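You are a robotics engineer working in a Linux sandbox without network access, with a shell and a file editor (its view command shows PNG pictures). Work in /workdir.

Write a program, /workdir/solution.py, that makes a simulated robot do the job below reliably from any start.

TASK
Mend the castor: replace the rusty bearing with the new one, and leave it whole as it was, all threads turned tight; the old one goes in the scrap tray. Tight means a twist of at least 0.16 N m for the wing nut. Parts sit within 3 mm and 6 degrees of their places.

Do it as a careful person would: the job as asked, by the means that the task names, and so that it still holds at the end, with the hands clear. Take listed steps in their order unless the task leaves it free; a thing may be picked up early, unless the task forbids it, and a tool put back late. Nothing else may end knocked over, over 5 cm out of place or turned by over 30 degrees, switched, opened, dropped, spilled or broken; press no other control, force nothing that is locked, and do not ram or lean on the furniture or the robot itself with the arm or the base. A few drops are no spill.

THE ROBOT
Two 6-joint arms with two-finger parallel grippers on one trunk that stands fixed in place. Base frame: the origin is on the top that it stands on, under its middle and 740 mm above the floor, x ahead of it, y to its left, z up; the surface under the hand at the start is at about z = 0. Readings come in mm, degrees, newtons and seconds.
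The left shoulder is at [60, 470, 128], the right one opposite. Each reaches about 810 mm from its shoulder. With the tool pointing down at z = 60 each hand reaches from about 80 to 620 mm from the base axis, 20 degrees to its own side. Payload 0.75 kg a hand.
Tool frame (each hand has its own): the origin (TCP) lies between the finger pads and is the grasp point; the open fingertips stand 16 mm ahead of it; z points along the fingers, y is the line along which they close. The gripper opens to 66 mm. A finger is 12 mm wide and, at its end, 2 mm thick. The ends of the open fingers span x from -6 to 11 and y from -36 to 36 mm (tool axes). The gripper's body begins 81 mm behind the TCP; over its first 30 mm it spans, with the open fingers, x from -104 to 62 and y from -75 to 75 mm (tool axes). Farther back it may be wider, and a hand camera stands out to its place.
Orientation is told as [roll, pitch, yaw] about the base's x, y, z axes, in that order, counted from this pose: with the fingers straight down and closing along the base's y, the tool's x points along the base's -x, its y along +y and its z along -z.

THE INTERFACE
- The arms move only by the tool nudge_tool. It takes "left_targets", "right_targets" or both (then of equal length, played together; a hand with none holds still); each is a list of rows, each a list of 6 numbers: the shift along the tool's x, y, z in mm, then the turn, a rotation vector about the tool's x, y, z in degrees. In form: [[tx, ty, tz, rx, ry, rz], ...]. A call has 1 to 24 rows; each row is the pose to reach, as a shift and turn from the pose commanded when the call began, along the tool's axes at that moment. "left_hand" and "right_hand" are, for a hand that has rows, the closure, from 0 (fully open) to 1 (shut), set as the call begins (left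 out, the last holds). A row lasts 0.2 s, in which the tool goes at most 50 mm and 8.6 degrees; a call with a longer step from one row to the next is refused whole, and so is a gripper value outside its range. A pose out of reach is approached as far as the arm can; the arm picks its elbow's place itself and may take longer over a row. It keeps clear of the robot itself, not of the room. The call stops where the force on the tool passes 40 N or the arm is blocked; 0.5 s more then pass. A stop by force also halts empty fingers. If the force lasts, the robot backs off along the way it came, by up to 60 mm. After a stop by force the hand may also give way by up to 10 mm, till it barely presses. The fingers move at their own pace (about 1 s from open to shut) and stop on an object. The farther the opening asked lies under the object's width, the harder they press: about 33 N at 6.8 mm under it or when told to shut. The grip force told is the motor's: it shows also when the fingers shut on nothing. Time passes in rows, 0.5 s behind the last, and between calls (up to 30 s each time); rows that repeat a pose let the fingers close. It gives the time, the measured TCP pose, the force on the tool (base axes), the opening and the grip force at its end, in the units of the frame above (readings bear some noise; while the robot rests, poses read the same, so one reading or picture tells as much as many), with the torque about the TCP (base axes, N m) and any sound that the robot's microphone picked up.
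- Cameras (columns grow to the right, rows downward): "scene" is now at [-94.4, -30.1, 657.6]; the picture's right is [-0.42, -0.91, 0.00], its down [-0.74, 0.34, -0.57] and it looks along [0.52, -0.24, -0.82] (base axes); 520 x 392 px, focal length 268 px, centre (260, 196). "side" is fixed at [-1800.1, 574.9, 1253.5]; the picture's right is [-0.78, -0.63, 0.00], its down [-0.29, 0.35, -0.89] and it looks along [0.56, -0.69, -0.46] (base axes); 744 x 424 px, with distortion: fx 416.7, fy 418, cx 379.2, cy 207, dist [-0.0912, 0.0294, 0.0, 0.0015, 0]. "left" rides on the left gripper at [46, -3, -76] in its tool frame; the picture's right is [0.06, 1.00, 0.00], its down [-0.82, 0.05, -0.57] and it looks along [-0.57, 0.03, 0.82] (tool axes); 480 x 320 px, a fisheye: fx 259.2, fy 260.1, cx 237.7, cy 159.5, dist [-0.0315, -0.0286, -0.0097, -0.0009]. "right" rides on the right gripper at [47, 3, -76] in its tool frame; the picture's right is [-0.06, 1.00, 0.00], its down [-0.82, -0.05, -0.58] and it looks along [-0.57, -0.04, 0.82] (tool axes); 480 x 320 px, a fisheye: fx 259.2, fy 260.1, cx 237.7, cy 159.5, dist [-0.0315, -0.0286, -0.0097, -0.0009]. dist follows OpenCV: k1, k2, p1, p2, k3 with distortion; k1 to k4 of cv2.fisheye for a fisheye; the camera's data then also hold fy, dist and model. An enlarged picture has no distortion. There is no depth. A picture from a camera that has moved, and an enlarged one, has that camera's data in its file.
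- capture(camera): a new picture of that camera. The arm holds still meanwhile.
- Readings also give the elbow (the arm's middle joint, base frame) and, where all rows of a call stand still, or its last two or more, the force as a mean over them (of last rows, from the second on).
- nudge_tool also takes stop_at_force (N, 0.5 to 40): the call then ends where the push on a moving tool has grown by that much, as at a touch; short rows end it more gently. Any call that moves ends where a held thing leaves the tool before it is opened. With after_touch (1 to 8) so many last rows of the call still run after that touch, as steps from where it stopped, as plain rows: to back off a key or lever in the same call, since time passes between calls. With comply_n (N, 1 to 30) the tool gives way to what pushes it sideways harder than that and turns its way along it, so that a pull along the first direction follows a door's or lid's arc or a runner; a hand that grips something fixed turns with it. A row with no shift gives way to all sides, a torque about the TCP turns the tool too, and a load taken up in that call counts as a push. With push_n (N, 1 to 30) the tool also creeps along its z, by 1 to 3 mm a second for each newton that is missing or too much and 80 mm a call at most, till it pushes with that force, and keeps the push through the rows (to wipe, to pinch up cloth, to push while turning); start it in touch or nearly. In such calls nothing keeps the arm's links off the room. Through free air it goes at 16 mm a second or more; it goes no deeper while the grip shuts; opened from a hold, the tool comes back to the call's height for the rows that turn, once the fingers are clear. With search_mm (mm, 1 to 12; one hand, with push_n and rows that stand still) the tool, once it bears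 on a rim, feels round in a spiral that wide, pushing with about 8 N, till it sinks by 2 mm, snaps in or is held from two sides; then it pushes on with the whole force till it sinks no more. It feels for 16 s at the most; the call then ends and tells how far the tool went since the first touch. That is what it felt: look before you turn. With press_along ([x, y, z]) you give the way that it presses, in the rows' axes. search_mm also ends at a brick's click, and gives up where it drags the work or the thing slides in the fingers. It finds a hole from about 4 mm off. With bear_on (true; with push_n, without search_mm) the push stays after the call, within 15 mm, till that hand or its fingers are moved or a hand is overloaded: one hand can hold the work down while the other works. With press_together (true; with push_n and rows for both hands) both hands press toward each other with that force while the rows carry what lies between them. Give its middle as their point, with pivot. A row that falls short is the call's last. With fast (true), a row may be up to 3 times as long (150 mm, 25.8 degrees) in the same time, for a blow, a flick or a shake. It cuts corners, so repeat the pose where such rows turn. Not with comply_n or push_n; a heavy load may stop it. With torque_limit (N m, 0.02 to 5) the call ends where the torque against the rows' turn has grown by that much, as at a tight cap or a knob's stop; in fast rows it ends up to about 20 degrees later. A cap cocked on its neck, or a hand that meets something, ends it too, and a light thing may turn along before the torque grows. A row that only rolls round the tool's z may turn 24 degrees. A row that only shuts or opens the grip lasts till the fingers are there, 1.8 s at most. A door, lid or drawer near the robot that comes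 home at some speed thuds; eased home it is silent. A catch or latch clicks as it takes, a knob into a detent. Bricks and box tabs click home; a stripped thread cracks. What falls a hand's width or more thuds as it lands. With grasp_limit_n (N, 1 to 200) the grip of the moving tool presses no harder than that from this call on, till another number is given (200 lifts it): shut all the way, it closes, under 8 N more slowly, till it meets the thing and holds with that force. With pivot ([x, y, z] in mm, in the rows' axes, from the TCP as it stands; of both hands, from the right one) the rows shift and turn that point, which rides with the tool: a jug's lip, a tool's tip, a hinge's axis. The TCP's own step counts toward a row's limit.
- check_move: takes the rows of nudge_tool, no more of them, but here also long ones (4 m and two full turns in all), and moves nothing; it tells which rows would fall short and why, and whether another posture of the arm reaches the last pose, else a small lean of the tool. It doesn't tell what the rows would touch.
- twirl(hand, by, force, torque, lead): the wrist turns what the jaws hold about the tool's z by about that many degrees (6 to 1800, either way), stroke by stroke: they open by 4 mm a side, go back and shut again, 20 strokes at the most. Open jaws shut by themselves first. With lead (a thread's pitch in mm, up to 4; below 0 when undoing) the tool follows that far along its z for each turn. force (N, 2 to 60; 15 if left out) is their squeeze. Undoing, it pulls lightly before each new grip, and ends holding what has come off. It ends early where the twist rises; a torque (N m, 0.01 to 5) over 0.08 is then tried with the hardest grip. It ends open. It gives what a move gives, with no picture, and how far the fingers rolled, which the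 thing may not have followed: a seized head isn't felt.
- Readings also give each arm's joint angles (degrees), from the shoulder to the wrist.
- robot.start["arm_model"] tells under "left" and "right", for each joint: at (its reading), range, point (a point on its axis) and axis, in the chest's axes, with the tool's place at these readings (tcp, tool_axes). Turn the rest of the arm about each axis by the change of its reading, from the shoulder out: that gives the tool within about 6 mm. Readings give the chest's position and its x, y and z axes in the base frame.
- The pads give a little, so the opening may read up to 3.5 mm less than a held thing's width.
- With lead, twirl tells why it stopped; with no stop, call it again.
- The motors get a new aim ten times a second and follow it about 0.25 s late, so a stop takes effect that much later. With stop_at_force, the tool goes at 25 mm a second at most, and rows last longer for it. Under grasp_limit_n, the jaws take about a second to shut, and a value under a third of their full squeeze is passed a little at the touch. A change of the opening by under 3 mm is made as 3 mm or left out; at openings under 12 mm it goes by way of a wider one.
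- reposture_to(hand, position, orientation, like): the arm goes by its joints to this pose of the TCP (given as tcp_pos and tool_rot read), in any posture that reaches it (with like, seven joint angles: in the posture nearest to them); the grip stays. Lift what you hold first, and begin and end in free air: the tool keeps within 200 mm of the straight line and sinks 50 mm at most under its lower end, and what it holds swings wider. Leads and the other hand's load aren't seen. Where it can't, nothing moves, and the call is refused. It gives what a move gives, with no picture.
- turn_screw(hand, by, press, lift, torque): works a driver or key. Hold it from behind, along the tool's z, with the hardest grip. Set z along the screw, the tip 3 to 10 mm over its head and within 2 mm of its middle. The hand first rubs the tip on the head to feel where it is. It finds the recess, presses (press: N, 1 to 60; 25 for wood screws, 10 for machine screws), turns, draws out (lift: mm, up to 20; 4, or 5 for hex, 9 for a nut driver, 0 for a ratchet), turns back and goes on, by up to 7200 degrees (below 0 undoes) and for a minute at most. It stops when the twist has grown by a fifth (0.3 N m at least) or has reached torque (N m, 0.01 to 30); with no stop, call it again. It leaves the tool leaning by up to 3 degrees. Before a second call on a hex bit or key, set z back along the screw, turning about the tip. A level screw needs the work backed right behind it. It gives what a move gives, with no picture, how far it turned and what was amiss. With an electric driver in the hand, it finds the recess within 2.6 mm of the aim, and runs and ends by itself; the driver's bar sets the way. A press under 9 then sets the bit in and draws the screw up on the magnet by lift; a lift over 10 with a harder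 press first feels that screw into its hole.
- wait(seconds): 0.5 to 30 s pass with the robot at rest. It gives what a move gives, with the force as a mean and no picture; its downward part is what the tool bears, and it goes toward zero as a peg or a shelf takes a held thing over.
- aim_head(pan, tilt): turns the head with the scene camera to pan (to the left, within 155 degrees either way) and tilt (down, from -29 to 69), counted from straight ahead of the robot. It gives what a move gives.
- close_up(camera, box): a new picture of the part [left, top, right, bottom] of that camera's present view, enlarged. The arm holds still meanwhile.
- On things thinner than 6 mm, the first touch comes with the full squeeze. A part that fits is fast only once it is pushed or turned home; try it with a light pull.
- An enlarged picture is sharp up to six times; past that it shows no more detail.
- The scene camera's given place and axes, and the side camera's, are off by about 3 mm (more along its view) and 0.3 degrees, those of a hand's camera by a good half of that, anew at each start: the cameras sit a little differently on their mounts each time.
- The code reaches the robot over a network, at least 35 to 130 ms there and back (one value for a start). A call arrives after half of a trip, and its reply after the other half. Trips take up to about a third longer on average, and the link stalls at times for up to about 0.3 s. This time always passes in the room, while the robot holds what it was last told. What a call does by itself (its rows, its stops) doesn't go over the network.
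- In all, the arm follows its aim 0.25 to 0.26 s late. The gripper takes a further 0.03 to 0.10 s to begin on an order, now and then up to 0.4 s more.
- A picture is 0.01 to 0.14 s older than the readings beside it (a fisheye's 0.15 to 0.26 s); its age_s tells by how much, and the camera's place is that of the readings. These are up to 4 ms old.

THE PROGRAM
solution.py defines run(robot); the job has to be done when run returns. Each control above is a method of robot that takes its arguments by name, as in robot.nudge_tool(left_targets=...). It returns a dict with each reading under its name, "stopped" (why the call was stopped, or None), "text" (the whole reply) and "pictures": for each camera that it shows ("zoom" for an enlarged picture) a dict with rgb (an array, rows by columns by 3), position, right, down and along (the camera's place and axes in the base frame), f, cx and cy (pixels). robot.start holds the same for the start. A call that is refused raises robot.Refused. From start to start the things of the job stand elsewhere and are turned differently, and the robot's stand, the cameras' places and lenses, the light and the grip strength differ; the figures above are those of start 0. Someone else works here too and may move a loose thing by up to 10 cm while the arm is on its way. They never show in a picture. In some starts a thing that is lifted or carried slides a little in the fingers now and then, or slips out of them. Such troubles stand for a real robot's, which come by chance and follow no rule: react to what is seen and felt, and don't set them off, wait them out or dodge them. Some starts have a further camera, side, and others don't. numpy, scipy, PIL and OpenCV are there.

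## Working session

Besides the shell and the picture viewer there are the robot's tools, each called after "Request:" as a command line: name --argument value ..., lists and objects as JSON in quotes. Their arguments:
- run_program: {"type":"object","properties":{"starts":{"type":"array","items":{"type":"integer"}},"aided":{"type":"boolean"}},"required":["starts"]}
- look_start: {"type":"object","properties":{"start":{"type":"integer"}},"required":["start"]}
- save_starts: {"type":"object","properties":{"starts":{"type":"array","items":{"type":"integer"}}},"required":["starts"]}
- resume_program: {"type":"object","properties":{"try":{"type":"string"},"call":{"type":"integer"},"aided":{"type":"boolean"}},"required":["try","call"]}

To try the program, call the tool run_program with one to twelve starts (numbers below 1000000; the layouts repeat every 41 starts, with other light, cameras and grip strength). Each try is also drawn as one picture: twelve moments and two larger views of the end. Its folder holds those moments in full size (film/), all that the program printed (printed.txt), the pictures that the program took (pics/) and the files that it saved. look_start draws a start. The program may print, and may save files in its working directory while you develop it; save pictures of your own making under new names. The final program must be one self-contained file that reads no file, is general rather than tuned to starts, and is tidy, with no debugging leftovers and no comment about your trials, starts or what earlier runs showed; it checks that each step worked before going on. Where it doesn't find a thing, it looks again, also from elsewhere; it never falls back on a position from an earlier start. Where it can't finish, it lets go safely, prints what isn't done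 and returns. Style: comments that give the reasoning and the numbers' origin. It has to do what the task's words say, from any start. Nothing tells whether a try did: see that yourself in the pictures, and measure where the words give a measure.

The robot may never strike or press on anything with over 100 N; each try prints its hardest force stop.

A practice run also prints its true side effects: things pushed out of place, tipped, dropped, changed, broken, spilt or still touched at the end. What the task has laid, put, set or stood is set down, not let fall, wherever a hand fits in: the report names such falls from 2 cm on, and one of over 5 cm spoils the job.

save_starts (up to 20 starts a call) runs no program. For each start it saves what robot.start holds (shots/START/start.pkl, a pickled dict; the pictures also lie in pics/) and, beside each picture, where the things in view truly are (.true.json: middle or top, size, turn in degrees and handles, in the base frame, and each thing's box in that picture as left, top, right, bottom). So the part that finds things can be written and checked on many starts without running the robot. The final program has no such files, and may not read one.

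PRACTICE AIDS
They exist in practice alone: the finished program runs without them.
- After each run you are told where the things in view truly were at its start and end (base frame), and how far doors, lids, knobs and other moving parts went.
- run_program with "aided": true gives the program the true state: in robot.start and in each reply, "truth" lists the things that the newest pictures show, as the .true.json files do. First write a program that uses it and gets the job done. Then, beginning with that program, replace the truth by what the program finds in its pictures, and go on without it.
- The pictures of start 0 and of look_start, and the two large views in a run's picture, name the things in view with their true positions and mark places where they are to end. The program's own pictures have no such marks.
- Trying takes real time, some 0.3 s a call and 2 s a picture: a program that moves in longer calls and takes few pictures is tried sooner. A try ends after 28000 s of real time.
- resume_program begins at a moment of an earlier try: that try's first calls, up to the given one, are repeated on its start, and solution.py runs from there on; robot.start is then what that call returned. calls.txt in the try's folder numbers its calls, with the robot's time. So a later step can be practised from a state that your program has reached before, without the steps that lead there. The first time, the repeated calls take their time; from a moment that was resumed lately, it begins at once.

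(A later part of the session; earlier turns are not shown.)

```bash
cd /workdir; cat src/e_find.py
```

```text
# ---------------------------------------------------------------------------------------------
# Getting about, and finding things
# ---------------------------------------------------------------------------------------------

class Scout:
    """Moves the hands from place to place, and keeps the Room up to date."""
    LEAN = 15  # lets the hands reach over the stem, and still grips a flat ring low on both sides
    GATE = 242  # the height at which fingertips and held parts pass over the stem

    def __init__(self, robot):
        self.link, self.room = Link(robot), Room()
        self.arms = [Arm(self.link, side) for side in ("left", "right")]
        self.fitter = None  # the arm that works on the castor

    def home_pose(self, arm):
        """Over the arm's own side of the table, where it hides none of the work from the head."""
        place = np.array([240, 0.8 * arm.chain.shoulder[1], 320])
        return place, tool_axes(arm.heading(place), self.LEAN)

    def go_home(self, arm):
        p, R = self.home_pose(arm)
        if norm(arm.pose()[0] - p) > 40:
            self.travel(arm, p, R)

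    def travel(self, arm, p, R):
        """Go to a pose by the shortest of some simple routes that keeps clear of everything."""
        arm.recall(p, R)
        start, goal = arm.joints(), arm.joints_for(p, R, slack=2)
        if goal is None:
            raise Mishap("a pose is out of reach")
        if self.room.to_bulk is None:
            return arm.swing(goal, rest=2)  # nothing is known yet, but the hands begin above everything
        stops, exits = [start, goal], []
        for ways_out in (self.ways_out(arm, start), self.ways_out(arm, goal)):
            first = len(stops)
            stops += ways_out
            own = range(first, len(stops))
            exits.append([()] + [(i,) for i in own] + [(i, j) for i in own for j in own[-1:] if i != j])
        places = [arm.chain.forward(q)[0] for q in stops]
        routes = [(0, *out, *back[::-1], 1) for out, back in itertools.product(*exits)]
        routes.sort(key=lambda route: sum(norm(places[i] - places[j]) + 60 for i, j in zip(route, route[1:])))
        columns, legs = self.room.columns(), {}

        def room_at(q):
            return min(self.room.arm_clearance(arm, q, arm.gap(), columns), arm.chain.forward(q)[0][2] - 35)

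        def spare(i, j):
            """The soft arm strays by some 15 mm on its way, but less near the ends of it."""
            if (i, j) not in legs:
                count = int(max(norm(places[i] - places[j]) / 14, abs(stops[i] - stops[j]).max() / 6)) + 2
                legs[i, j] = min(room_at(q) - min(16, *(room - 2 + 0.1 * norm(arm.chain.forward(q)[0] - place)
                                                        for room, place in ends))
                                 for q in np.linspace(stops[i], stops[j], count))
            return legs[i, j]

        ends = [(room_at(start), places[0]), (room_at(goal), places[1])]
        for allowance, route in itertools.product((0, 8), routes):
            if all(spare(i, j) >= -allowance for i, j in zip(route, route[1:])):
                for i in route[1:]:
                    arm.swing(stops[i], rest=2 * (i == 1))
                return None
        raise Mishap("there is no clear way")

    def ways_out(self, arm, q):
        """Joint angles above and behind a pose; the last are high up and drawn in toward the shoulder."""
        p, R, _ = arm.chain.forward(q)
        p, R = p + arm.shift, arm.skew @ R
        back = -unit(R[:, 0] * -FLAT)
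        poses = [(p + rise * UP + behind * back, R) for rise, behind in ((70, 0), (10, 90), (70, 90), (210, 0), (150, 90))
                 if p[2] + rise < 330]
        out = (p - arm.chain.shoulder) * FLAT
        high = arm.chain.shoulder * FLAT + unit(out) * np.clip(norm(out) - 100, 250, 430) + 300 * UP
        poses.append((high, tool_axes(arm.heading(p), self.LEAN)))
        return [q for pose in poses if (q := arm.joints_for(*pose)) is not None]

    def close_up(self, view, place, radius):
        """An enlarged picture of what that view showed round a place."""
        middle, half = view.project(place), radius * view.f[0] / norm(place - view.p) * 1.15
        box = np.r_[np.maximum(middle - half, 0), np.minimum(middle + half, view.size)]
        for arm in self.arms:
            if arm.side == view.camera:
                return arm.look(box)
        return self.link.picture(view.camera, box)

    def head_views(self):
        """Pictures of the table with the arms out of the way: straight ahead, then to either side."""
        for arm in self.arms:
            self.go_home(arm)
        for pan in (0, -30, 30):
            self.link("aim_head", pan=pan, tilt=58)
            view = self.link.picture("scene")
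            self.link.learn_hue(view, Chart(view, (60, -350), (480, 350), cell=10).points)
            yield view

    def hand_views(self):
        """Pictures from the hands: round the castor, which hides things from the head, then farther off."""
        room = self.room
        away = bearing_of(room.castor)
        places = [room.castor + 110 * toward(away + angle) for angle in (0, 60, -60, 180)]
        for place in places + [np.array([x, y, 0]) for x in (380, 160) for y in (-250, 0, 250)]:
            for arm, turn in itertools.product(sorted(self.arms, key=lambda a: norm(a.chain.shoulder - place)), (1, 0)):
                # Along the head's line of sight, the castor would be in the way once more.
                heading = arm.heading(place) + turn * 45 * np.sign(arm.heading(place))
                p, R = place - 150 * toward(heading) + 230 * UP, tool_axes(heading, self.LEAN)
                q = arm.joints_for(p, R)
                if q is not None and room.arm_clearance(arm, q, OPEN, room.columns()) > 25 and not arm.part:
                    self.use(arm)
                    self.travel(arm, p, R)
                    view = arm.look(None)
                    fit = find_pose(view, Shape([PLATE], room.stem_shape().solids), room.castor, room.axes, 6, [1.5, 1.5, 1],
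                                    80 * UP)
                    if fit.quality > Fit.FAIR:
                        arm.correct(view, fit, room.castor, keep=False)  # from so far off, it is only rough
                    yield view
                    break

    def use(self, arm):
        """Make room for this arm, and have its camera ready."""
        for other in self.arms:
            if other is not arm:
                self.go_home(other)
        for turn in (0, -25, 25):
            if arm.mount is None:
                p, R = self.home_pose(arm)
                self.travel(arm, p, rot(z=turn) @ R)
                arm.open()
                arm.calibrate()
        if arm.mount is None:
            raise Impasse(f"the {arm.side} hand's camera doesn't show its fingers")

    def find_castor(self, view):
        """The red bumper high over a blue plate; the leaflet's drawings of them are too small to pass."""
        room = self.room
        low, high = (Chart(view, room.LOW, room.HIGH, z) for z in (9, BUMPER.seat + 14))
        for plate in low.patches(hue_is(low.colour, "blue"), 5000):
            middle, along = low.rectangle(plate)
            for red in high.patches(hue_is(high.colour, "red") & (norm((high.points - middle) * FLAT, axis=2) < 90), 1200):
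                place = high.points[red].mean(0) * FLAT
                axes = rot(z=along + 180 * (toward(along) @ (middle - place) < 0))
                fit = find_pose(self.close_up(view, place + 100 * UP, 150), Shape([PLATE], room.stem_shape().solids),
                                place, axes, [8, 5, 2], [0.3, 0.3, 4])
                if fit.quality > Fit.FAIR:
                    room.castor, room.axes = fit.p * FLAT, levelled(fit.R)
                    return True
        return False

    def find_tray(self, view):
        chart = Chart(view, self.room.LOW, self.room.HIGH, z=20)
        for patch in chart.patches(hue_is(chart.colour, "orange"), 4000):
            middle, along = chart.rectangle(patch)
            fit = find_pose(self.close_up(view, middle, 110), Shape([TRAY]), middle, rot(z=along - 90), [5, 5, 0], [0, 0, 5])
            if fit.quality > Fit.FAIR:
                self.room.tray = fit.p * FLAT, fit.R
                return True
        return False

    def map_table(self, view):
        """Note where the mat is bare, what else stands on it, and which parts are no longer where they lay."""
        room = self.room
        chart = Chart(view, np.subtract(room.LOW, 60), np.add(room.HIGH, 60))
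        for part, (p, _) in list(room.lying.items()):
            spot = norm((chart.points - p) * FLAT, axis=2) < part.radius + 10
            # Steel may mirror the mat's hue, but it isn't so evenly bright.
            if chart.mat[spot].mean() > 0.95 and chart.colour[spot][:, 2].std() < 0.04:
                del room.lying[part]
        clutter = ndimage.binary_opening(~chart.mat)
        strange = clutter & ~chart.covered_by(room.MAST[:1] + room.columns() + room.grounds(), 12)
        room.to_clutter = chart.distances(clutter)
        room.to_bulk = chart.distances(np.any([~chart.seen, *chart.patches(strange, 4500)], 0))

    def identify(self, view, part, spot):
        """If the part is what the view shows round that point: its Fit, and which way of it is up."""
        room, found = self.room, []
        guesses = [(rot(x=tilt), 2) for tilt in (0, *part.rests)]  # attitudes, and how unsure they are
        if part.winged:
            guesses += [(rot(x=90) @ rot(z=spin), 6) for spin in (-16, 16)]  # rolled till a wing touches
        if len({room.floor(spot + aside) for aside in circle(part.radius + 5)}) > 1:  # it may lean on the plate or the tray
            guesses += [(rot(x=tilt), 6) for tilt in ((18, 70, 115) if part.winged else (18,))]
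        for attitude, unsure in guesses:
            yaws = range(0, 360, 30) if abs(attitude[2, 2]) < 0.99 else range(0, 180, 45) if part.winged else (0,)
            fits = [Fit(view, part.shape, self.sighted(view, part, spot, axes), axes, [6, 6, 3],
                        [unsure, unsure, 15 * (len(yaws) > 1)], part.middle)
                    for axes in (rot(z=yaw) @ attitude for yaw in yaws)]
            rough = max(fits, key=lambda fit: fit.quality)
            fit = Fit(view, part.shape, rough.p, rough.R, 2, [0.75 * unsure, 0.75 * unsure, 5], part.middle)
            # Among so many guesses, chance does better: the odd attitudes need a clearer case.
            if fit.quality > Fit.FAIR + 0.06 * tipped(attitude) and self.looks_like(view, part, fit):
                found.append((fit.quality - 0.02 * tipped(attitude) - 0.03 * (unsure > 2), fit,
                              fit.R[2] if unsure > 2 else attitude[2]))
                if fit.quality > 0.8 and 180 not in part.rests:
                    break
        return max(found, key=lambda entry: entry[0])[1:] if found else None

    def sighted(self, view, part, point, axes):
        """Where a part lies whose middle is seen toward this point: from afar, its distance is unsure."""
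        height = (self.room.resting(part, point, axes) + axes @ part.middle)[2]
        return self.room.resting(part, view.on_plane(view.project(point), height), axes)

    @staticmethod
    def looks_like(view, part, fit):
        """Several rings have much the same outline: tell them apart by their colour."""
        radius, top = part.solids[0].outline.max(0)
        # The end that faces down would mirror the mat.
        points = fit.p + (circle(0.85 * radius, 36) + (0.9 if fit.R[2, 2] > -0.3 else 0.1) * top * UP) @ fit.R.T
        points = points[view.shows(points)]
        return len(points) > 5 and hue_is(view.colour(points), part.hue).mean() > 0.3

    def search_view(self, view, part):
        room = self.room
        chart = Chart(view, room.LOW, room.HIGH, part.height / 2 + 2)
        # Seen at a grazing angle, nothing can be told apart.
        grazing = norm((chart.points - view.p) * FLAT, axis=2) > 1.6 * view.p[2]
        known = chart.covered_by(room.columns(plate=False), 3) | chart.covered_by(room.MAST[:1], -10)
        spots = [spot for spot in chart.spots(part, grazing | known) if not room.taken(spot)]
        # A part that lies against something large is mapped as one with it, but makes only its fringe.
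        room_by = [room.to_bulk(spot + circle(35)) for spot in spots]
        for spot in ([spot for spot, free in zip(spots, room_by) if free.min() > 0][:4]
                     + [spot for spot, free in zip(spots, room_by) if free.min() == 0 < np.median(free)][:4]):
            zoom = self.close_up(view, spot, 60)
            if found := self.identify(zoom, part, spot):
                fit, axes = found[0], levelled(found[0].R, found[1])
                place = self.sighted(zoom, part, fit.p + fit.R @ part.middle, axes)
                if not room.taken(place + axes @ part.middle):
                    room.lying[part] = place, axes
                    return True
        return False

    def loose_parts(self):
        """The parts whose place isn't known."""
        known = [*self.room.stack, *self.room.lying, *(arm.part for arm in self.arms)]
        return [part for part in [NEW, OLD] + KEPT if part not in known]

    def take_stock(self):
        """Look the table over, and search for whatever is missing."""
        room = self.room
        room.tray = None
        for overview in self.head_views():
            if room.castor is None and not self.find_castor(overview):
                continue
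            self.find_tray(overview)
            self.map_table(overview)
            for part in self.loose_parts():
                self.search_view(overview, part)
            if room.tray:
                break
        if room.castor is None:
            raise Impasse("the castor is nowhere to be seen")
        self.fitter = min(self.arms, key=lambda arm: norm(arm.chain.shoulder - room.castor))
        if self.loose_parts() or not room.tray:
            self.meet_castor()
            for view in self.hand_views():
                if (room.tray or self.find_tray(view)) and all([self.search_view(view, p) for p in self.loose_parts()]):
                    break
        self.map_table(overview)  # what has been found is strange no longer

    def meet_castor(self):
        """The fitter's first look at the castor, from so far off that its unknown error does no harm."""
        arm, room = self.fitter, self.room
        heading = arm.heading(room.castor)
        for behind, turn in ((75, 0), (100, 0), (75, 20)):
            if arm.errors:
                return
            self.use(arm)
            self.travel(arm, room.castor - behind * toward(heading + turn) + 255 * UP, tool_axes(heading + turn, self.LEAN))
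            view = arm.look()
            middle = (BUMPER.seat + BUMPER.height / 2) * UP
            chart = Chart(view, room.castor - 70, room.castor + 70, middle[2], cell=1.5)
            for red in chart.patches(hue_is(chart.colour, "red"), 1200)[:1]:
                rough = Fit(view, room.stem_shape(), chart.points[red].mean(0) * FLAT, LEVEL, [4, 4, 6], [3, 3, 0], middle)
                fit = find_pose(view, room.stem_shape(), rough.p, rough.R, 2, [2, 2, 0], middle)
                if fit.quality > Fit.FAIR:
                    arm.correct(view, fit, room.castor)
        if not arm.errors:
            raise Impasse("the hand's camera doesn't find the castor")
```

```bash
cd /workdir; sed -n 1,420p src/f_job.py
```

```text
# ---------------------------------------------------------------------------------------------
# The job
# ---------------------------------------------------------------------------------------------

class Job(Scout):
    ASIDE, SCRAP, CASTOR = "aside", "in the scrap tray", "on the castor"
    HOVER = 60  # the height from which the hand looks at what lies on the table
    TIGHT = 0.32  # N m: twice what is asked, since the wrist's friction blurs the reading by half of that

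    def __init__(self, robot):
        super().__init__(robot)
        self.tight = True  # the nut
        self.searches, self.reviewed = 0, False  # how often running a part was looked for in vain; see review
        self.failed = []  # poses over the table in which a part could not be taken or put down
        self.steps = ([(part, self.ASIDE) for part in KEPT[::-1]] + [(OLD, self.SCRAP)]
                      + [(part, self.CASTOR) for part in [NEW] + KEPT])

    # ----- On the table -----

    def stance(self, arm, part, poses, width, least):
        """Of poses (cost, p, R), the cheapest in which the hand has room to come down and close, with an opening."""
        room = self.room
        columns, best = room.columns(without=part), (np.inf, None)
        poses = [(cost + 15 * sum(norm(rotvec(R.T @ tried)) < 25 for tried in self.failures(p)), p, R) for cost, p, R in poses]
        for cost, p, R in sorted(poses, key=lambda pose: pose[0]):
            if cost > best[0] or arm.slack(p + self.HOVER * UP, R) < 15:
                continue
            for gap, price in ((OPEN, 0), (min(width + 7, OPEN), 1)) if width else ((0, 0),):
                if (p + Fingers(gap).hull()[:, :3] @ R.T)[:, 2].min() < room.floor(p + R @ TIP) - 3:
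                    continue
                spare = room.clearance(p, R, gap, columns)
                if spare > least:
                    spare = min(spare, *(room.clearance(p + rise * UP, R, gap, columns) for rise in (20, 40, self.HOVER)),
                                *(room.clearance(p, R, closing, columns) for closing in np.arange(width, gap, 6)))
                total = cost + price + max(12 - spare, 0) ** 2 / 15
                if spare > least and total < best[0]:
                    q, high = (arm.joints_for(p + rise * UP, R) for rise in (0, self.HOVER + 10))
                    # Where the wrist is straight, the slightest turn makes the forearm spin.
                    if (q is not None and high is not None and min(abs(q[4]), abs(high[4])) > 8 and abs(q - high).max() < 25
                            and room.arm_clearance(arm, q, gap, columns) > least - 20 * bool(arm.part)):
                        best = total, (p, R, gap)
        return best[1]

    def failures(self, place):
        """The hand's attitudes in the tries that went wrong over this place."""
        return [R for p, R in self.failed if norm((p - place) * FLAT) < 35]

    @staticmethod
    def oddness(arm, place, heading):
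        return abs(wrap(heading - arm.heading(place))) / 25

    def least_lean(self, height=THREAD_END + NUT.hold):
        """As upright as the fitter can be at this height on the stem; at full stretch it would jerk."""
        arm, place = self.fitter, self.room.castor + (height + TIP[2]) * UP
        return next((lean for lean in np.arange(0, 10, 0.5)
                     if arm.slack(place, tool_axes(arm.heading(place), lean)) > 20), 10)

    def grips(self, arm, part, place, axes):
        """The poses in which the hand can take a part that stands upright, each with a cost."""
        headings, leans = arm.heading(place) + np.arange(-105, 106, 7.5), (self.LEAN, 22, 29, 36)
        if part.winged:
            headings, leans = bearing_of(axes[:, 0]) + np.array([0, 180]), self.least_lean() + np.arange(0, 25, 8)
        for heading, lean in itertools.product(headings, leans):
            R = tool_axes(heading, lean)
            yield (self.oddness(arm, place, heading) + (lean - leans[0]) / 7,
                   place + max(part.hold, 2.5) * UP - R @ TIP, R)

    def righting_grips(self, arm, part, place, axes):
        """The same for a part that has tipped over. The fingers close along the axis that it has tipped
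        about, and lean so that leaning the other way stands it up: the table allows -45 to 50 degrees."""
        headings = bearing_of(axes[:, 2]) + np.array([0, 180])
        if not tipped(-axes):
            headings = np.arange(0, 360, 20)
        for heading, lean in itertools.product(headings, range(-44, 37, 5)):
            R = tool_axes(heading, lean)
            upright = bearing_of(-(axes[:, 2] @ R)[[2, 0]])
            tip = place + axes @ part.waist + 3 * R[:, 2]  # a little past the widest point
            tip[2] = max(tip[2], self.room.floor(tip) + 1 + 5.5 * abs(R[2, 0]))
            yield (self.oddness(arm, place, heading) / 2 + abs(lean - self.LEAN) / 30
                   + max(upright - 45, -40 - upright, 0) / 2, tip - R @ TIP, R)

    def end_grips(self, arm, part, place, axes):
        """The same for the nut on its side, whose wings give no hold: a finger on each end of its hub."""
        axis = axes[:, 2]
        hub, down = place + part.span(axes, axis) / 2 * axis, unit(axis[2] * axis - UP)
        for side, angle in itertools.product((1, -1), range(-40, 41, 10)):
            along = rot(*angle * axis) @ down
            R = np.c_[np.cross(side * axis, along), side * axis, along]
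            # Square to the wings there is the most room. The tips go to the bore's middle, as the table allows.
            yield (self.oddness(arm, place, bearing_of(-R[:, 0])) / 2 + 10 * abs(along @ axes[:, 0]),
                   hub + (2 if down[2] < -0.9 else -1) * along - R @ TIP, R)

    def grasp_for(self, arm, part, place, axes, least):
        """How the arm can get hold of a part: a pose, an opening, and what to do there. Or None."""
        grips = self.righting_grips if tipped(axes) else self.grips
        if part.winged:
            if tilt_of(axes[:, 2]) > 145:
                return None  # it stands on its wings, and a drag will topple it
            grips = self.end_grips if tilt_of(axes[:, 2]) > 45 else self.grips
        poses = list(grips(arm, part, place, axes))
        stance = self.stance(arm, part, poses, part.span(axes, poses[0][2][:, 1]), least)
        return stance and (*stance, self.lift)

    def drag_for(self, arm, part, place, axes, least):
        """The same for dragging it out of a tight place, with the shut fingertips on its middle."""
        top = (place + axes @ part.middle) * FLAT + (place + part.corners @ axes.T)[:, 2].max() * UP
        poses = [(self.oddness(arm, place, heading) + abs(lean - 10) / 10, top - tool_axes(heading, lean) @ TIP, tool_axes(heading, lean))
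                 for heading in arm.heading(place) + np.arange(-105, 106, 15) for lean in range(-30, 41, 10)]
        stance = self.stance(arm, part, poses, 0, least)
        return stance and (*stance, self.drag)

    def pick_up(self, part, arms):
        """With the first of these arms that can; or only move it so that it can be picked up next time."""
        room = self.room
        place, axes = room.lying[part]
        planners = [self.grasp_for, self.drag_for][::-1 if len(self.failures(place)) % 3 == 2 else 1]
        # Where it is tight, the margins may be eaten into: the soft arm comes to no harm by a touch.
        arm, plan = next(((arm, plan) for least, planner, arm in itertools.product((1, -4), planners, arms)
                          if (plan := planner(arm, part, place, axes, least))), (None, None))
        if not arm:
            del room.lying[part]
            raise Mishap(f"no hand can get at the {part.name}")
        p, R, gap, action = plan
        self.failed.append((p, R))
        self.use(arm)
        self.travel(arm, p + self.HOVER * UP, R)
        self.spot_lying(arm, part)
        rise = room.column_of(part).top + 9 - (p + R @ TIP)[2]
        arm.reach(p + rise * UP, R, 2, 2, rest=1)
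        view = arm.look()
        fit = find_pose(view, part.shape, *room.lying[part], 2, [1, 1, 4], part.middle)
        if fit.quality < Fit.FAIR:
            del room.lying[part]
            raise Mishap(f"the {part.name} isn't under the hand")
        arm.correct(view, fit, place, axes[2])
        # Follow the part's turn about the vertical, as far as its shape tells one.
        planned, axes = axes, levelled(fit.R, axes[2])
        if part.winged or tipped(axes) and tipped(-axes):
            telling = 0 if part.winged else 2
            turn = rot(z=wrap(bearing_of(axes[:, telling]) - bearing_of(planned[:, telling]), 180))
            p, R = place + turn @ (p - place), turn @ R
        if gap < OPEN:
            arm.open(gap)
        arm.reach(p + rise * UP, R, 1.2, 3)
        if abs(R[2, 1]) > 0.2:  # the lower finger has to get under the part
            arm.reach(p - 20 * R[:, 2], R, 1.5, 3)
        arm.reach(p, R, 1.0, 3)
        action(arm, part, place, axes)

    def lift(self, arm, part, place, axes):
        arm.take(part, place, axes)
        del self.room.lying[part], self.failed[-1]
        arm.line(arm.pose()[0] + self.HOVER * UP)

    def drag(self, arm, part, place, axes):
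        """Hook the fingertips into the bore, and go the way that ends with the most room round the part."""
        room, (p, R), middle = self.room, arm.pose(), place + axes @ part.middle
        columns, worth = room.columns(without=part), {}
        for angle, length in itertools.product(range(0, 360, 15), (25, 45, 70)):
            steps = np.outer(np.linspace(0, length, 6), toward(angle))
            spare, hand = room.spare(middle + steps, part), [room.clearance(p + step, R, 0, columns) for step in steps]
            if (spare.min() > min(spare[0], part.radius) - 2 and min(hand) > min(hand[0], 2) - 2
                    and arm.joints_for(p + steps[-1] + self.HOVER * UP, R) is not None):
                # The castor is tall enough to be in the way of the gripper's body, too.
                worth[angle, length] = min(spare[-1], 60) + min(norm(middle + steps[-1] - room.castor), 170) / 2 - length / 10
        if not worth:
            raise Mishap(f"the {part.name} is hemmed in")
        angle, length = max(worth, key=worth.get)
        arm.press(3, rows=5)
        arm.line(arm.pose()[0] + length * toward(angle), speed=30, push_n=3, press_along=(-UP @ arm.read_pose()[1]).tolist())
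        self.leave_lying(arm, part, middle + (arm.pose()[0] - p) * FLAT, axes)

    def leave_lying(self, arm, part, middle, axes):
        """Take the hand up from a part that should now lie so, and see how it does."""
        arm.line(arm.pose()[0] + self.HOVER * UP, rest=2)
        arm.open()
        self.room.lying[part] = self.room.resting(part, middle, axes), axes
        self.spot_lying(arm, part, own=True)

    def spot_lying(self, arm, part, own=False):
        """Find a part below the hand, and correct the arm by it. If the hand has only just put it
        there (`own`), it is rather the part's place that isn't known exactly."""
        room, view = self.room, arm.look()
        place, axes = room.lying.pop(part)
        fit, up = find_pose(view, part.shape, place, axes, 4, [2, 2, 6], part.middle), axes[2]
        if fit.quality < Fit.GOOD or not self.looks_like(view, part, fit):
            chart = Chart(view, place - 70, place + 70, room.floor(place) + part.height / 2, cell=1.5)
            found = (self.identify(view, part, spot) for spot in chart.spots(part, ~chart.seen)[:2])
            fit, up = next(filter(None, found), (None, None))
        if not fit or tilt_of(fit.R @ up) > 12:
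            raise Mishap(f"the {part.name} isn't where it lay")
        seen = levelled(fit.R, up)
        # The readings are less than 20 mm off: any more, and it is the part that has moved.
        moved = norm((fit.p - place) * FLAT) > 20 or norm(seen[:, 2] - axes[:, 2]) > 0.35
        if own or moved:
            place = room.resting(part, fit.p + fit.R @ part.middle, seen)
        if abs(fit.p[2] - place[2]) > 15:
            raise Mishap(f"the {part.name} isn't where it lay")
        arm.correct(view, fit, place, up)
        room.lying[part] = place, seen
        if moved and (not own or tipped(seen)):
            raise Mishap(f"the {part.name} has moved")

    def landing(self, arm, place, heading, short=0):
        """The pose in which the held part touches down on a place, so many degrees short of upright."""
        lean = arm.load_lean()
        R = tool_axes(heading, lean - np.sign(lean) * short) if short else arm.pose_for_load(place, heading)[1]
        if arm.load_side():
            # Sideways, the gripper's rail clears the table up to this lean. From 39 degrees on the nut drops on its foot.
            R = tool_axes(heading, 48, 90 * arm.load_side())
        p = self.room.resting(arm.part, place, R @ arm.grasp[1]) - R @ arm.grasp[0]
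        # The fingertips may reach lower than the part.
        return p + max(self.room.floor(place) + 1 - (p + R @ TIP)[2], 0) * UP, R

    def way_down(self, arm, place, short=0, least=1.0):
        """The heading in which the arm can set down what it holds at this place, or None."""
        headings = arm.heading(place) + np.arange(-45, 46, 7.5)
        poses = [(self.oddness(arm, place, heading), *self.landing(arm, place, heading, short)) for heading in headings]
        stance = self.stance(arm, arm.part, poses, arm.gap(), least)
        return stance and next(heading for heading, pose in zip(headings, poses) if pose[2] is stance[1])

    def free_spot(self, arm, taker):
        """A place on the bare mat where the arm can put its part down and the taker can pick it up."""
        room, part = self.room, arm.part
        spots = np.array(list(itertools.product(range(80, 480, 15), range(-420, 421, 15), [0])), float)
        columns = room.columns() + room.grounds()
        spare = np.minimum(room.to_clutter(spots), np.min([column.distance(spots) for column in columns], 0))
        # Comfortably within reach, near the castor, and with room for open fingers all round.
        cost = (sum(np.maximum(abs(norm((spots - a.chain.shoulder) * FLAT, axis=1) - 400) - 60, 0) for a in (arm, taker))
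                + 0.3 * norm(spots - room.castor, axis=1) + 6 * np.maximum(70 - spare, 0))
        if NEW in room.lying:
            cost += 2 * np.maximum(130 - norm(spots - room.lying[NEW][0], axis=1), 0)
        cost += 200 * np.array([len(self.failures(spot)) for spot in spots])
        cost[spare < part.radius + 14] = np.inf
        # If the hand can't lean far enough to stand a part up, the nut settles by itself from 38 degrees,
        # and the flat cover from 74. Failing that, the part is laid down for a better grip.
        lean = arm.load_lean()
        shorts = [short for short in (0, 10, 20, 30, 38, 74, *part.rests) if -46 < lean - np.sign(lean) * short < 67]
        for short, (least, count) in itertools.product(shorts, ((10, 60), (2, 300))):
            for spot in spots[np.argsort(cost)[:min(count, np.isfinite(cost).sum())]]:
                if self.way_down(arm, spot, short, least) is not None and (
                        taker is arm or arm.askew or self.grasp_for(taker, part, spot, rot(z=taker.heading(spot)), least)):
                    return spot, short
        raise Impasse(f"there is no free place for the {part.name}")

    def set_down(self, arm, place, short=0):
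        part, heading = arm.part, self.way_down(arm, place, short)
        p, R = self.landing(arm, place, heading, short)
        self.failed.append((p, R))
        self.use(arm)
        self.travel(arm, p + (self.HOVER + 10) * UP, R)
        self.check_ground(arm, place)
        p, R = self.landing(arm, place, heading, short)
        # The last centimetre is felt for.
        arm.reach(p + 11 * UP, R, 3, 2)
        for _ in range(3):
            before = arm.pose()[0][2]
            arm.press(3)
            if arm.pose()[0][2] < p[2] + 4 or arm.pose()[0][2] > before - 1:
                break
        if arm.pose()[0][2] > p[2] + 15:
            raise Mishap(f"something is in the way under the {part.name}")
        self.failed.pop()
        at, axes = arm.load()
        arm.open(min(arm.gap() + 14, OPEN))
        if not arm.askew:
            return self.leave_lying(arm, part, at, levelled(axes))
        arm.line(arm.pose()[0] - 40 * arm.pose()[1][:, 2] * FLAT + 4 * UP, speed=40)  # a finger may be under it
        arm.line(arm.pose()[0] + self.HOVER * UP, rest=2)
        arm.open()
        return self.take_stock()  # how it has settled can't be seen from a hand that leans so far

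    def check_ground(self, arm, place):
        """Someone may have moved the tray, or have put something on the free place."""
        room = self.room
        if room.in_tray(place):
            view = arm.look(None)
            fit = find_pose(view, Shape([TRAY]), *room.tray, 6, [2, 2, 3], 14 * UP)
            chart = Chart(view, fit.p - 35, fit.p + 35)
            # The floor's sheen makes it paler than the walls, but it stays far redder than the mat.
            on_floor = (chart.colour[chart.seen][:, 0] > 0.4).mean() > 0.9
            if fit.quality > Fit.FAIR and norm((fit.p - room.tray[0]) * FLAT) < 22 and on_floor:
                return arm.correct(view, fit, room.tray[0])
        else:
            chart = Chart(arm.look(), place - 50, place + 50)
            if not chart.patches(~chart.mat & (norm((chart.points - place) * FLAT, axis=2) < arm.part.radius + 10), 120):
                return None
        self.take_stock()
        raise Mishap("the place to set it down has changed")

    # ----- On the stem -----

    def gate_pose(self):
        arm, castor = self.fitter, self.room.castor
        R = tool_axes(arm.heading(castor), self.LEAN)
        return castor + (self.GATE + 3) * UP - R @ TIP, R

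    def go_over_stem(self, p, R):
        arm = self.fitter
        self.use(arm)
        if norm((arm.tip() - self.room.castor) * FLAT) > 15:
            self.travel(arm, p, R)
        arm.reach(p, R, 5, 2, rest=1)

    def sight(self, play=2.0, doubtful=None, view=None):
        """Correct the fitter's pose by a look at the castor, leaving out a part whose place is in doubt."""
        arm, room = self.fitter, self.room
        view = view or arm.look()
        blockers = list(view.blockers)
        for part in {doubtful, NUT} & room.stack.keys():
            view.block(part.shape, room.castor + room.stack[part], rot(z=room.wings))
        # A look down the stem tells least about the height, above all past a part in the fingers.
        fit = find_pose(view, room.stem_shape(doubtful), room.castor, LEVEL,
                        np.multiply(play, [1, 1, 0.05 if arm.part else 0.4]), np.multiply(play, [0.4, 0.4, 0]), 160 * UP)
        view.blockers = blockers
        if fit.quality < Fit.FAIR:
            raise Mishap("the castor doesn't look as it should")
        arm.correct(view, fit, room.castor)
        return view

    @staticmethod
    def hides_castor(part, at):
        """Whether a ring at this place leaves too little of the castor in sight to correct the arm by."""
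        return at[2] > max(part.seat + 25, 175) and part.radius > 20

    def fit_on_stem(self, view, part, places, spins=(0,), unsure=False):
        """The best fit of a part near any of these places, with the rest of the stack in the way."""
        room, blockers = self.room, list(view.blockers)
        view.block(room.stem_shape(without=part), room.castor, LEVEL)
        if part.winged:  # the thread centres the nut
            play, turn = (1.5 if unsure else [0.4, 0.4, 1.5]), [0.2, 0.2, 10]
        else:  # the rings have play, and may sit cocked where they have stuck
            play, turn = [1, 1, 1.5], np.multiply([1, 1, 0], 6 if unsure else 0.5)
        fits = [Fit(view, part.shape, room.castor + at, rot(z=room.wings + spin), 3 if self.hides_castor(part, at) else play,
                    turn, part.middle) for at in places for spin in spins]
        view.blockers = blockers
        return max(fits, key=lambda fit: fit.quality * (fit.p[2] > part.seat - 3))

    def gauge(self, part, play=2.0, spins=(0,), lost=False):
        """See just how a part sits on the stem; if it isn't as expected, look all along the stem."""
        room, view = self.room, self.fitter.look()
        clear = 0.58 if part.winged else Fit.GOOD  # the nut mirrors the mat all over, and never shows all its edges
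        if not self.hides_castor(part, room.stack[part]):
            with contextlib.suppress(Mishap):
                self.sight(play, part, view)
        expected = room.stack.pop(part) * UP
        fit = self.fit_on_stem(view, part, [expected], spins, unsure=not part.winged and expected[2] > part.seat + 3)
        if fit.quality < clear:
            heights = np.arange(part.seat, STEM_TOP - 3, 4)
            fit = self.fit_on_stem(view, part, [expected, *np.outer(heights, UP)],
                                   range(0, 180, 30) if part.winged else spins, unsure=True)
        # The ring below could pass for a lost one, so that needs a clear case.
        if fit.quality < (clear if lost else Fit.FAIR) or not self.looks_like(view, part, fit):
            raise Mishap(f"the {part.name} isn't on the stem")
        at = room.stack[part] = fit.p - room.castor
        if part.winged:
            # How far the wings have turned tells the nut's height more finely than its outline does.
            turned = wrap(bearing_of(fit.R[:, 0]) - room.wings, 180)
            room.wings += turned
            reckoned = expected[2] + turned / 360 * PITCH
            if abs(at[2] - reckoned) < 3:
                at[2] = 0.75 * reckoned + 0.25 * at[2]
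        elif at[2] < part.seat + 2:
            # The bores leave a ring 1.2 mm of play; what seems more is the camera's error.
            at[:] = at * min(1, 1.2 / norm(at[:2])) * FLAT + part.seat * UP
            self.sight(1.0, view=view)
        elif self.hides_castor(part, at):
            at -= (at + fit.R @ part.middle) * FLAT
            self.fitter.correct(view, fit, room.castor + at, fit.R[2])
        return fit

    def seated(self, part):
        return part in self.room.stack and self.room.stack[part][2] < part.seat + 2

    def grip_on_stem(self, part):
        arm, room = self.fitter, self.room
        self.go_over_stem(*self.gate_pose())
        cocked = self.gauge(part, play=3.0).R
        place, heading = room.castor + room.stack[part], arm.heading(room.castor)
        R = tool_axes(heading, self.LEAN)
        tip = place + part.hold * UP
        if part in (OLD, NEW):
            # A bearing is a tight fit, and the fingers hold that only 14 mm or more behind their tips.
            # These find room between the fork's legs, and the lean takes the gripper's body past the stem.
            R = tool_axes(heading + wrap(bearing_of(room.axes[:, 1]) - heading, 180), 28)
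            tip = place + part.middle + 17 * R[:, 2]
            self.move_on_stem(place[2] + part.height + 12 - arm.tip()[2], wrap(bearing_of(-R[:, 0]) - heading))
        over = tip * FLAT + (place[2] + part.height + 8) * UP
        arm.reach(over - R @ TIP, R, 2, 2, rest=1)
        if self.seated(part) and part not in (OLD, NEW):
            self.sight()
        else:
            self.sight_ring(part, LEVEL if self.seated(part) else cocked)
        arm.reach(over - R @ TIP, R, 1.2, 3)
        arm.reach(tip - R @ TIP, R, 1.0, 4)
        arm.take(part, place, LEVEL)
        del room.stack[part]

    def sight_ring(self, part, axes):
        """Like sight, by one ring alone: from close by, little else of the castor shows its outline."""
        arm, room = self.fitter, self.room
        view, place = arm.look(), room.castor + room.stack[part]
        view.block(room.stem_shape(without=part), room.castor, LEVEL)
        fit = find_pose(view, part.shape, place, axes, 3, [1, 1, 0], part.middle)
        if fit.quality < Fit.FAIR:
            raise Mishap(f"the {part.name} isn't under the hand")
        arm.correct(view, fit, place, axes[2])

    def move_on_stem(self, rise, turn):
        """Move the fingertips along the stem and round it, in short enough pieces that they keep to it."""
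        arm = self.fitter
        pieces = int(abs(turn) / 25) + 1
        for _ in range(pieces):
            R = rot(z=turn / pieces) @ arm.pose()[1]
            arm.line(arm.tip() + rise / pieces * UP - R @ TIP, R, 60)

    def draw_off(self):
        """Lift the held part off the stem; one that sticks is pulled, but no harder than it needs."""
        arm = self.fitter
        before = arm.load()[0][2]
```

```bash
cd /workdir; sed -n 421,820p src/f_job.py
```

```text
        if before < STEM_TOP and arm.part is not NUT:
            # The arm gives about a millimetre to the newton, so this pulls with 16 N at the most.
            arm.line(arm.pose()[0] + 16 * UP, speed=40)
            if arm.load()[0][2] - before > 10 and arm.part not in (OLD, NEW):
                self.shed()
            elif not self.force_along(UP, 14, lambda: STEM_TOP + 1 - arm.load()[0][2]):
                arm.relax()
                raise Mishap(f"the {arm.part.name} won't come off")
        if arm.part is NUT:
            # The upright hand is near the end of its reach here, so it leans again once the nut is clear.
            arm.reach(arm.pose()[0] + max(STEM_TOP + 3 - arm.load()[0][2], 0) * UP, arm.pose()[1], 2, 1)
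            p, R = self.gate_pose()
            arm.line(p - 12 * UP, R)
        else:
            arm.reach(arm.pose()[0] + (self.GATE - 6 - arm.load()[0][2]) * UP, arm.pose()[1], 5, 1)

    def force_along(self, way, force, left, most=30):
        """Press that way with a force that grows whenever the hand sticks, till no distance is `left`."""
        for _ in range(24):
            before = left()
            if before < 0:
                return True
            # Through free air the hand creeps by 3 mm a row or more: don't overshoot by much.
            self.fitter.press(force, int(np.clip(before / 3, 6, 14)), way)
            if before - left() < min(8, before / 2):
                if force == most and before - left() < 1:
                    break
                force = min(force + 6, most)
        return left() < 0

    def shed(self):
        """The ring that the held part lay on may cling to it. Rocking them on the stem parts the two."""
        arm, room = self.fitter, self.room
        for below in [part for part in room.stack if abs(part.seat + part.height - arm.part.seat) < 1]:
            for attempt in range(11):
                view, hanging = arm.look(), arm.load()[0] - room.castor - below.height * UP
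                lying = self.fit_on_stem(view, below, [room.stack[below]]).quality
                if lying > min(Fit.GOOD, self.fit_on_stem(view, below, [hanging]).quality + 0.15):
                    break
                if attempt == 10:
                    raise Mishap(f"the {below.name} clings to the {arm.part.name}")
                # Higher up the stem they can be tilted more, but the ring isn't to slide down far.
                if attempt > 1 and hanging[2] < below.seat + 32:
                    arm.line(arm.pose()[0] + 10 * UP, speed=40)
                angle = min(10 + 2 * attempt, 16) * LEVEL[attempt % 2]
                arm.nudge([[0, 0, 0, *angle * share] for share in (0.5, 1, 1, 0.5, 0, -0.5, -1, -1, -0.5, 0, 0)],
                          pivot=TIP.tolist())

    def poise(self, place, heading):
        """Bring the held part's foot to a place over the stem, as closely as the camera can tell."""
        arm = self.fitter
        for _ in range(4):
            arm.reach(*arm.pose_for_load(place, heading), 0.6, 4, rest=1)
            self.sight(1.5, view=self.check_grip())
            miss = arm.load()[0] - place
            if norm(miss * FLAT) < 0.9 and abs(miss[2]) < 3:
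                return
        if norm(miss * FLAT) > 2:
            raise Mishap(f"the {arm.part.name} can't be lined up")

    def check_grip(self):
        """A picture from the fitter, which has to show that the held part still sits square in the fingers."""
        arm = self.fitter
        view = next((view for _ in range(2) if (view := arm.look()).load_seen), None)
        arm.askew |= view is None
        if arm.askew:
            raise Mishap(f"the {arm.part.name} has turned in the fingers")
        return view

    def thread_on(self, top, aim, heading):
        """Lead the held part's bore over something whose top is at this height and offset."""
        arm, place = self.fitter, self.room.castor + aim * FLAT
        tight = arm.part is NEW
        for _ in range(3):
            self.poise(place + (top + 6) * UP, heading)
            # If it misses, this is how far the soft arm is bent: some 10 N.
            arm.line(*arm.pose_for_load(place + (top - 10) * UP, heading), speed=20)
            # The bores have hardly a millimetre's play, and catch on the first turn of the thread.
            # If the arm has strayed by more than its chamfer, though, a push would only tip the part.
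            if arm.load()[0][2] > top - 5.5 and norm((arm.load()[0] - place) * FLAT) < 2.6:
                arm.press(14 if tight else 6, rows=2, search_mm=4)
                arm.relax()
                view = self.check_grip()
                with contextlib.suppress(Mishap):  # a wide part that has sunk far hides the castor
                    self.sight(view=view)
            at, axes = arm.load()
            entered = at[2] < top - 4.5 or tight and at[2] < top and norm((at - place) * FLAT) < 1.5
            if entered and tilt_of(axes[:, 2]) < 12:
                return
            self.draw_off()
        raise Mishap(f"the {arm.part.name} doesn't go on")

    def put_on(self):
        arm, room = self.fitter, self.room
        part, heading = arm.part, arm.heading(room.castor)
        self.go_over_stem(*self.gate_pose() if part is NUT else arm.pose_for_load(room.castor + self.GATE * UP, heading))
        self.sight(3.0, view=self.check_grip())
        self.thread_on(STEM_TOP, np.zeros(3), heading)
        if part is NUT:
            arm.press(3, rows=5)
            arm.relax()
            self.check_grip()  # instead of going on, it may have pivoted in the fingers
            at, axes = arm.load()
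            if at[2] > STEM_TOP - 3.5 or tilt_of(axes[:, 2]) > 13:
                raise Mishap("the wing nut doesn't go on")
            room.wings, self.tight = bearing_of(axes[:, 0]), False
            return self.let_go(THREAD_END, part)
        if part is BUMPER:
            self.thread_on(SLEEVE.seat + SLEEVE.height, room.stack[SLEEVE], heading)
        # The grip passes on some 15 N at the most; what sticks harder is pressed home afterwards.
        self.force_along(-UP, 4, lambda: arm.load()[0][2] - part.seat - 2.5, most=16)
        arm.press(3, rows=6)
        arm.relax()
        if arm.load()[0][2] > STEM_TOP - 12:
            self.check_grip()  # so near the top, the stem doesn't keep it from tipping
        return self.let_go(max(arm.load()[0][2], part.seat), part)

    def press_home(self, part):
        """Press a part that sticks down to its seat, with a fingertip on its top on each side of the stem."""
        arm, room = self.fitter, self.room
        heading, top = arm.heading(room.castor), room.stack[part][2] + part.height
        if norm((arm.tip() - room.castor) * FLAT) > 15:
            self.go_over_stem(*self.gate_pose())
            self.gauge(part, play=3.0)
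            return
        lean = self.least_lean(top + 8)
        R, heel = tool_axes(heading, lean), TIP + [min(lean, 4), 0, 0]  # leaning, the tips bear with one corner
        over = room.castor + (top + 8) * UP - R @ heel
        arm.reach(over, R, 2, 2, rest=1)
        # A cocked ring is pressed toward its high side: by 3 mm at the 12 degrees that its bore allows.
        arm.reach(over - 15 * self.gauge(part).R[:, 2] * FLAT, R, [1.2, 1.2, 5], 4)
        arm.open(part.solids[0].outline[:, 0].min() + part.radius)
        # Asked to go on past the seat, this ends with the hardest push, which leaves no gap under the part.
        self.force_along(-UP, 8, lambda: arm.tip()[2] - part.seat - part.height + 8, most=28)
        arm.relax()
        height = max(arm.tip()[2] - part.height, part.seat)
        arm.line(arm.pose()[0] + 12 * UP)
        self.let_go(height, part)
        if not self.seated(part) and room.stack[part][2] + part.height > top - 2:
            # It is jammed rather than tight: off with it, and on again.
            self.grip_on_stem(part)
            self.draw_off()

    def let_go(self, height, part):
        arm = self.fitter
        self.room.stack[part] = height * UP
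        arm.open()
        if not part.winged:
            arm.line(arm.pose()[0] + min(30, self.GATE - arm.tip()[2]) * UP, rest=2)
        self.gauge(part)

    # ----- The wing nut -----

    def nut_pose(self, spin):
        room = self.room
        R = tool_axes(self.fitter.heading(room.castor), self.least_lean(), spin)
        # On the tool's axis, about which the wrist rolls, the hub would be too near the fingertips' edge.
        return room.castor + room.stack[NUT] + NUT.hold * UP - R @ (TIP * [0.5, 1, 1]), R

    def spin(self):
        """How far the wrist is rolled, clockwise from above."""
        arm = self.fitter
        return wrap(arm.heading(self.room.castor) - bearing_of(-arm.pose()[1][:, 0]))

    def approach_nut(self):
        """Come down with the open fingers on both sides of the nut, which they clear at any roll."""
        arm = self.fitter
        if norm(arm.pose()[0] - self.nut_pose(0)[0]) > 12:
            self.go_over_stem(*self.gate_pose())
            self.gauge(NUT, play=3.0)
            arm.reach(*self.nut_pose(0), 2, 3, rest=1)
            self.gauge(NUT)

    def square_spin(self, sense, least):
        """The roll at which the fingers close square to the wings, counted in that sense, from `least` on."""
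        return (sense * (self.fitter.heading(self.room.castor) - self.room.wings) - least) % 180 + least

    def grip_nut(self, spin):
        """Grip the hub between the wings. It is high enough for the fingers to be 3 mm up or down."""
        arm, room = self.fitter, self.room
        arm.roll(spin - self.spin())
        arm.reach(*self.nut_pose(spin), [2, 2, 3], 5, rest=1)
        arm.take(NUT, room.castor + room.stack[NUT], rot(z=room.wings))

    def leave_nut(self, sense, spin):
        """Let go of the nut, which was gripped at that roll of the wrist, and see where it has got to."""
        arm, room = self.fitter, self.room
        turned = self.spin() - spin
        arm.open()
        room.wings -= turned
        room.stack[NUT] = room.stack[NUT] - turned / 360 * PITCH * UP
        arm.roll(-sense * 88 - self.spin())
        self.gauge(NUT, spins=sense * np.array([0, 25, 50]))  # the fingers may slip till they bear on the wings

    def stroke(self, sense, **options):
        """Turn the nut by up to half a turn, clockwise for a sense of 1.

        On a tight nut the fingers slip by 40 degrees till they bear on the wings, and 25 more build up
        the twist. To have that within the wrist's 110 degrees, the hub may be gripped ahead of square.
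        """
        start = max(self.square_spin(sense, -135), -110)
        self.grip_nut(sense * start)
        stopped = self.turn_nut(sense * max(88 - start, 65), **options)
        self.leave_nut(sense, sense * start)
        return stopped

    def turn_nut(self, angle, pace=22.5, **options):
        arm, calls = self.fitter, int(abs(angle) / pace / 24) + 1
        return any(arm.roll(angle / calls, -angle / calls / 360 * PITCH, pace, **options) for _ in range(calls))

    def pull_nut(self):
        """Turn the wings into line with the hand, and try whether a light pull takes the nut off."""
        arm, room = self.fitter, self.room
        spin = self.square_spin(1, -75)
        self.grip_nut(spin)
        arm.roll(-spin)
        before = arm.tip()[2]
        arm.press(8, rows=4, way=UP)
        if arm.tip()[2] > before + 7:
            del room.stack[NUT]
            return True
        arm.relax()
        self.leave_nut(-1, spin)
        return False

    def unscrew(self):
        self.approach_nut()
        self.tight = False
        for _ in range(22):
            if self.room.stack[NUT][2] > THREAD_END - PITCH / 2 and self.pull_nut():
                return self.draw_off()
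            self.stroke(-1)
        raise Mishap("the wing nut doesn't come off")

    def tighten(self):
        """Tight is where the twist stops the wrist twice running, and the nut is seen to have stayed put."""
        room, stopped = self.room, False
        self.approach_nut()
        for _ in range(28):
            before, wings = stopped, room.wings
            # The wrist follows a quarter of a second late: go slowly where the nut may seat.
            near = room.stack[NUT][2] < NUT.seat + 1.5
            stopped = self.stroke(1, pace=4 if near else 22.5, torque_limit=self.TIGHT)
            if before and stopped and abs(room.wings - wings) < 12:
                if not self.seated(NUT):
                    self.stroke(-1)
                    raise Mishap("the wing nut binds before it is down")
                self.tight = True
                return
        raise Mishap("the wing nut doesn't get tight")

    # ----- The order of things -----

    def holder(self, part):
        return next((arm for arm in self.arms if arm.part is part), None)

    def is_done(self, part, goal):
        room = self.room
        if goal == self.CASTOR:
            return self.seated(part) and (self.tight or part is not NUT)
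        return part in room.lying and room.in_tray(room.lying[part][0]) == (goal == self.SCRAP)

    def advance(self, part, goal):
        """Take a part one step nearer to its goal, from wherever it is."""
        room, arm = self.room, self.holder(part)
        if part in room.stack and part is NUT:
            self.tighten() if goal == self.CASTOR else self.unscrew()
        elif part in room.stack and goal == self.CASTOR:
            self.press_home(part)
        elif part in room.stack:
            self.grip_on_stem(part)
            self.draw_off()
        elif part in room.lying:
            end = room.tray[0] if goal == self.SCRAP else room.castor
            self.pick_up(part, sorted(self.arms, key=lambda a: norm(a.chain.shoulder - end)))
        elif not arm:
            self.find_again(part)
        elif goal == self.CASTOR and arm is self.fitter and not arm.askew:
            self.put_on()
        elif goal == self.SCRAP and self.way_down(arm, room.tray[0]) is not None:
            self.set_down(arm, room.tray[0])
        else:
            other = next(a for a in self.arms if a is not arm)
            self.set_down(arm, *self.free_spot(arm, other if goal == self.SCRAP else self.fitter))

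    def find_again(self, part):
        """Look where the fitter is, if that is at the stem; then over the table; and then at the stem."""
        self.searches += 1
        if self.searches > 5:
            raise Impasse(f"the {part.name} is nowhere to be seen")
        if norm((self.fitter.tip() - self.room.castor) * FLAT) > 20:
            self.take_stock()
        if part in self.loose_parts():
            self.go_over_stem(*self.gate_pose())
            self.room.stack[part] = part.seat * UP
            try:
                self.gauge(part, play=3.0, lost=True)
            except Mishap:
                self.room.stack.pop(part, None)
                self.go_home(self.fitter)
                raise
        self.searches = 0

    def withdraw(self):
        """After a mishap: open empty hands, and lift them straight out of wherever they are."""
        for arm in self.arms:
            if arm.part in self.room.stack or not arm.part and arm.gap() < OPEN - 3:
                arm.open()
            if self.room.castor is not None and norm((arm.tip() - self.room.castor) * FLAT) < 20:
                if arm.part:
                    self.draw_off()
                else:
                    arm.roll(-self.spin())
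                    arm.line(*self.gate_pose())
            elif arm.tip()[2] < self.HOVER - 10:
                arm.line(arm.pose()[0] + (self.HOVER - arm.tip()[2]) * UP)

    def persist(self, done, step, what):
        """Take steps till it is done. Even by way of the other hand, that needs no more than five."""
        trouble, mishaps = None, 0
        for _ in range(40):
            try:
                if trouble:
                    self.withdraw()
                if done():
                    return
                trouble = None
                step()
            except Mishap as mishap:
                print(f"{what}: {mishap}")
                trouble, mishaps = mishap, mishaps + 1
                if mishaps == 14:
                    break
        raise Impasse(f"{what}: {trouble or 'it gets no further'}")

    def begin(self):
        self.take_stock()
        if self.loose_parts() or not self.room.tray:
            raise Mishap("the new bearing or the scrap tray can't be seen")
        self.meet_castor()

    def work(self):
        while self.steps:
            part, goal = self.steps[0]
            self.persist(lambda: self.is_done(part, goal), lambda: self.advance(part, goal), f"Putting the {part.name} {goal}")
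            del self.steps[0]

    def review(self):
        """A last look, with the hands clear: someone may have moved the scrap or its tray meanwhile."""
        self.withdraw()
        room, view = self.room, next(self.head_views())
        self.find_tray(view)
        place, axes = last = room.lying.pop(OLD)
        middle = place + axes @ OLD.middle
        if self.identify(self.close_up(view, middle, 60), OLD, middle) or not self.search_view(view, OLD):
            room.lying[OLD] = last  # it is still there, or hidden from the head
        self.reviewed = True

    def mend(self):
        self.persist(lambda: self.room.tray and self.fitter.errors and not self.loose_parts(), self.begin, "Looking round")
        for _ in range(3):
            self.work()
            self.reviewed = False
            self.persist(lambda: self.reviewed, self.review, "Looking the work over")
            if self.is_done(OLD, self.SCRAP):
                return
            self.steps = [(OLD, self.SCRAP)]
        raise Impasse("the rusty bearing doesn't stay in the tray")

    def give_up(self):
        """Put down whatever the hands hold, on a free place if that can be done, and take them away."""
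        for attempt, arm in itertools.product(range(4), self.arms):
            with contextlib.suppress(Mishap, Impasse):
                if arm.part and attempt == 3:
                    for _ in range(5):
                        arm.press(3, rows=24)  # down to whatever is below, by up to 80 mm a call
                    arm.open()
                self.withdraw()
                if arm.part:
                    self.set_down(arm, *self.free_spot(arm, arm))
                self.go_home(arm)

    def carry_out(self):
        try:
            self.mend()
            print("The castor is mended, and the rusty bearing lies in the scrap tray.")
        except Impasse as impasse:
            self.give_up()
            print(f"Given up: {impasse}.")
            for part, goal in self.steps:
                print(f"Not done: putting the {part.name} {goal}" + " and tightening it" * (part is NUT and goal == self.CASTOR))


def run(robot):
    Job(robot).carry_out()
```

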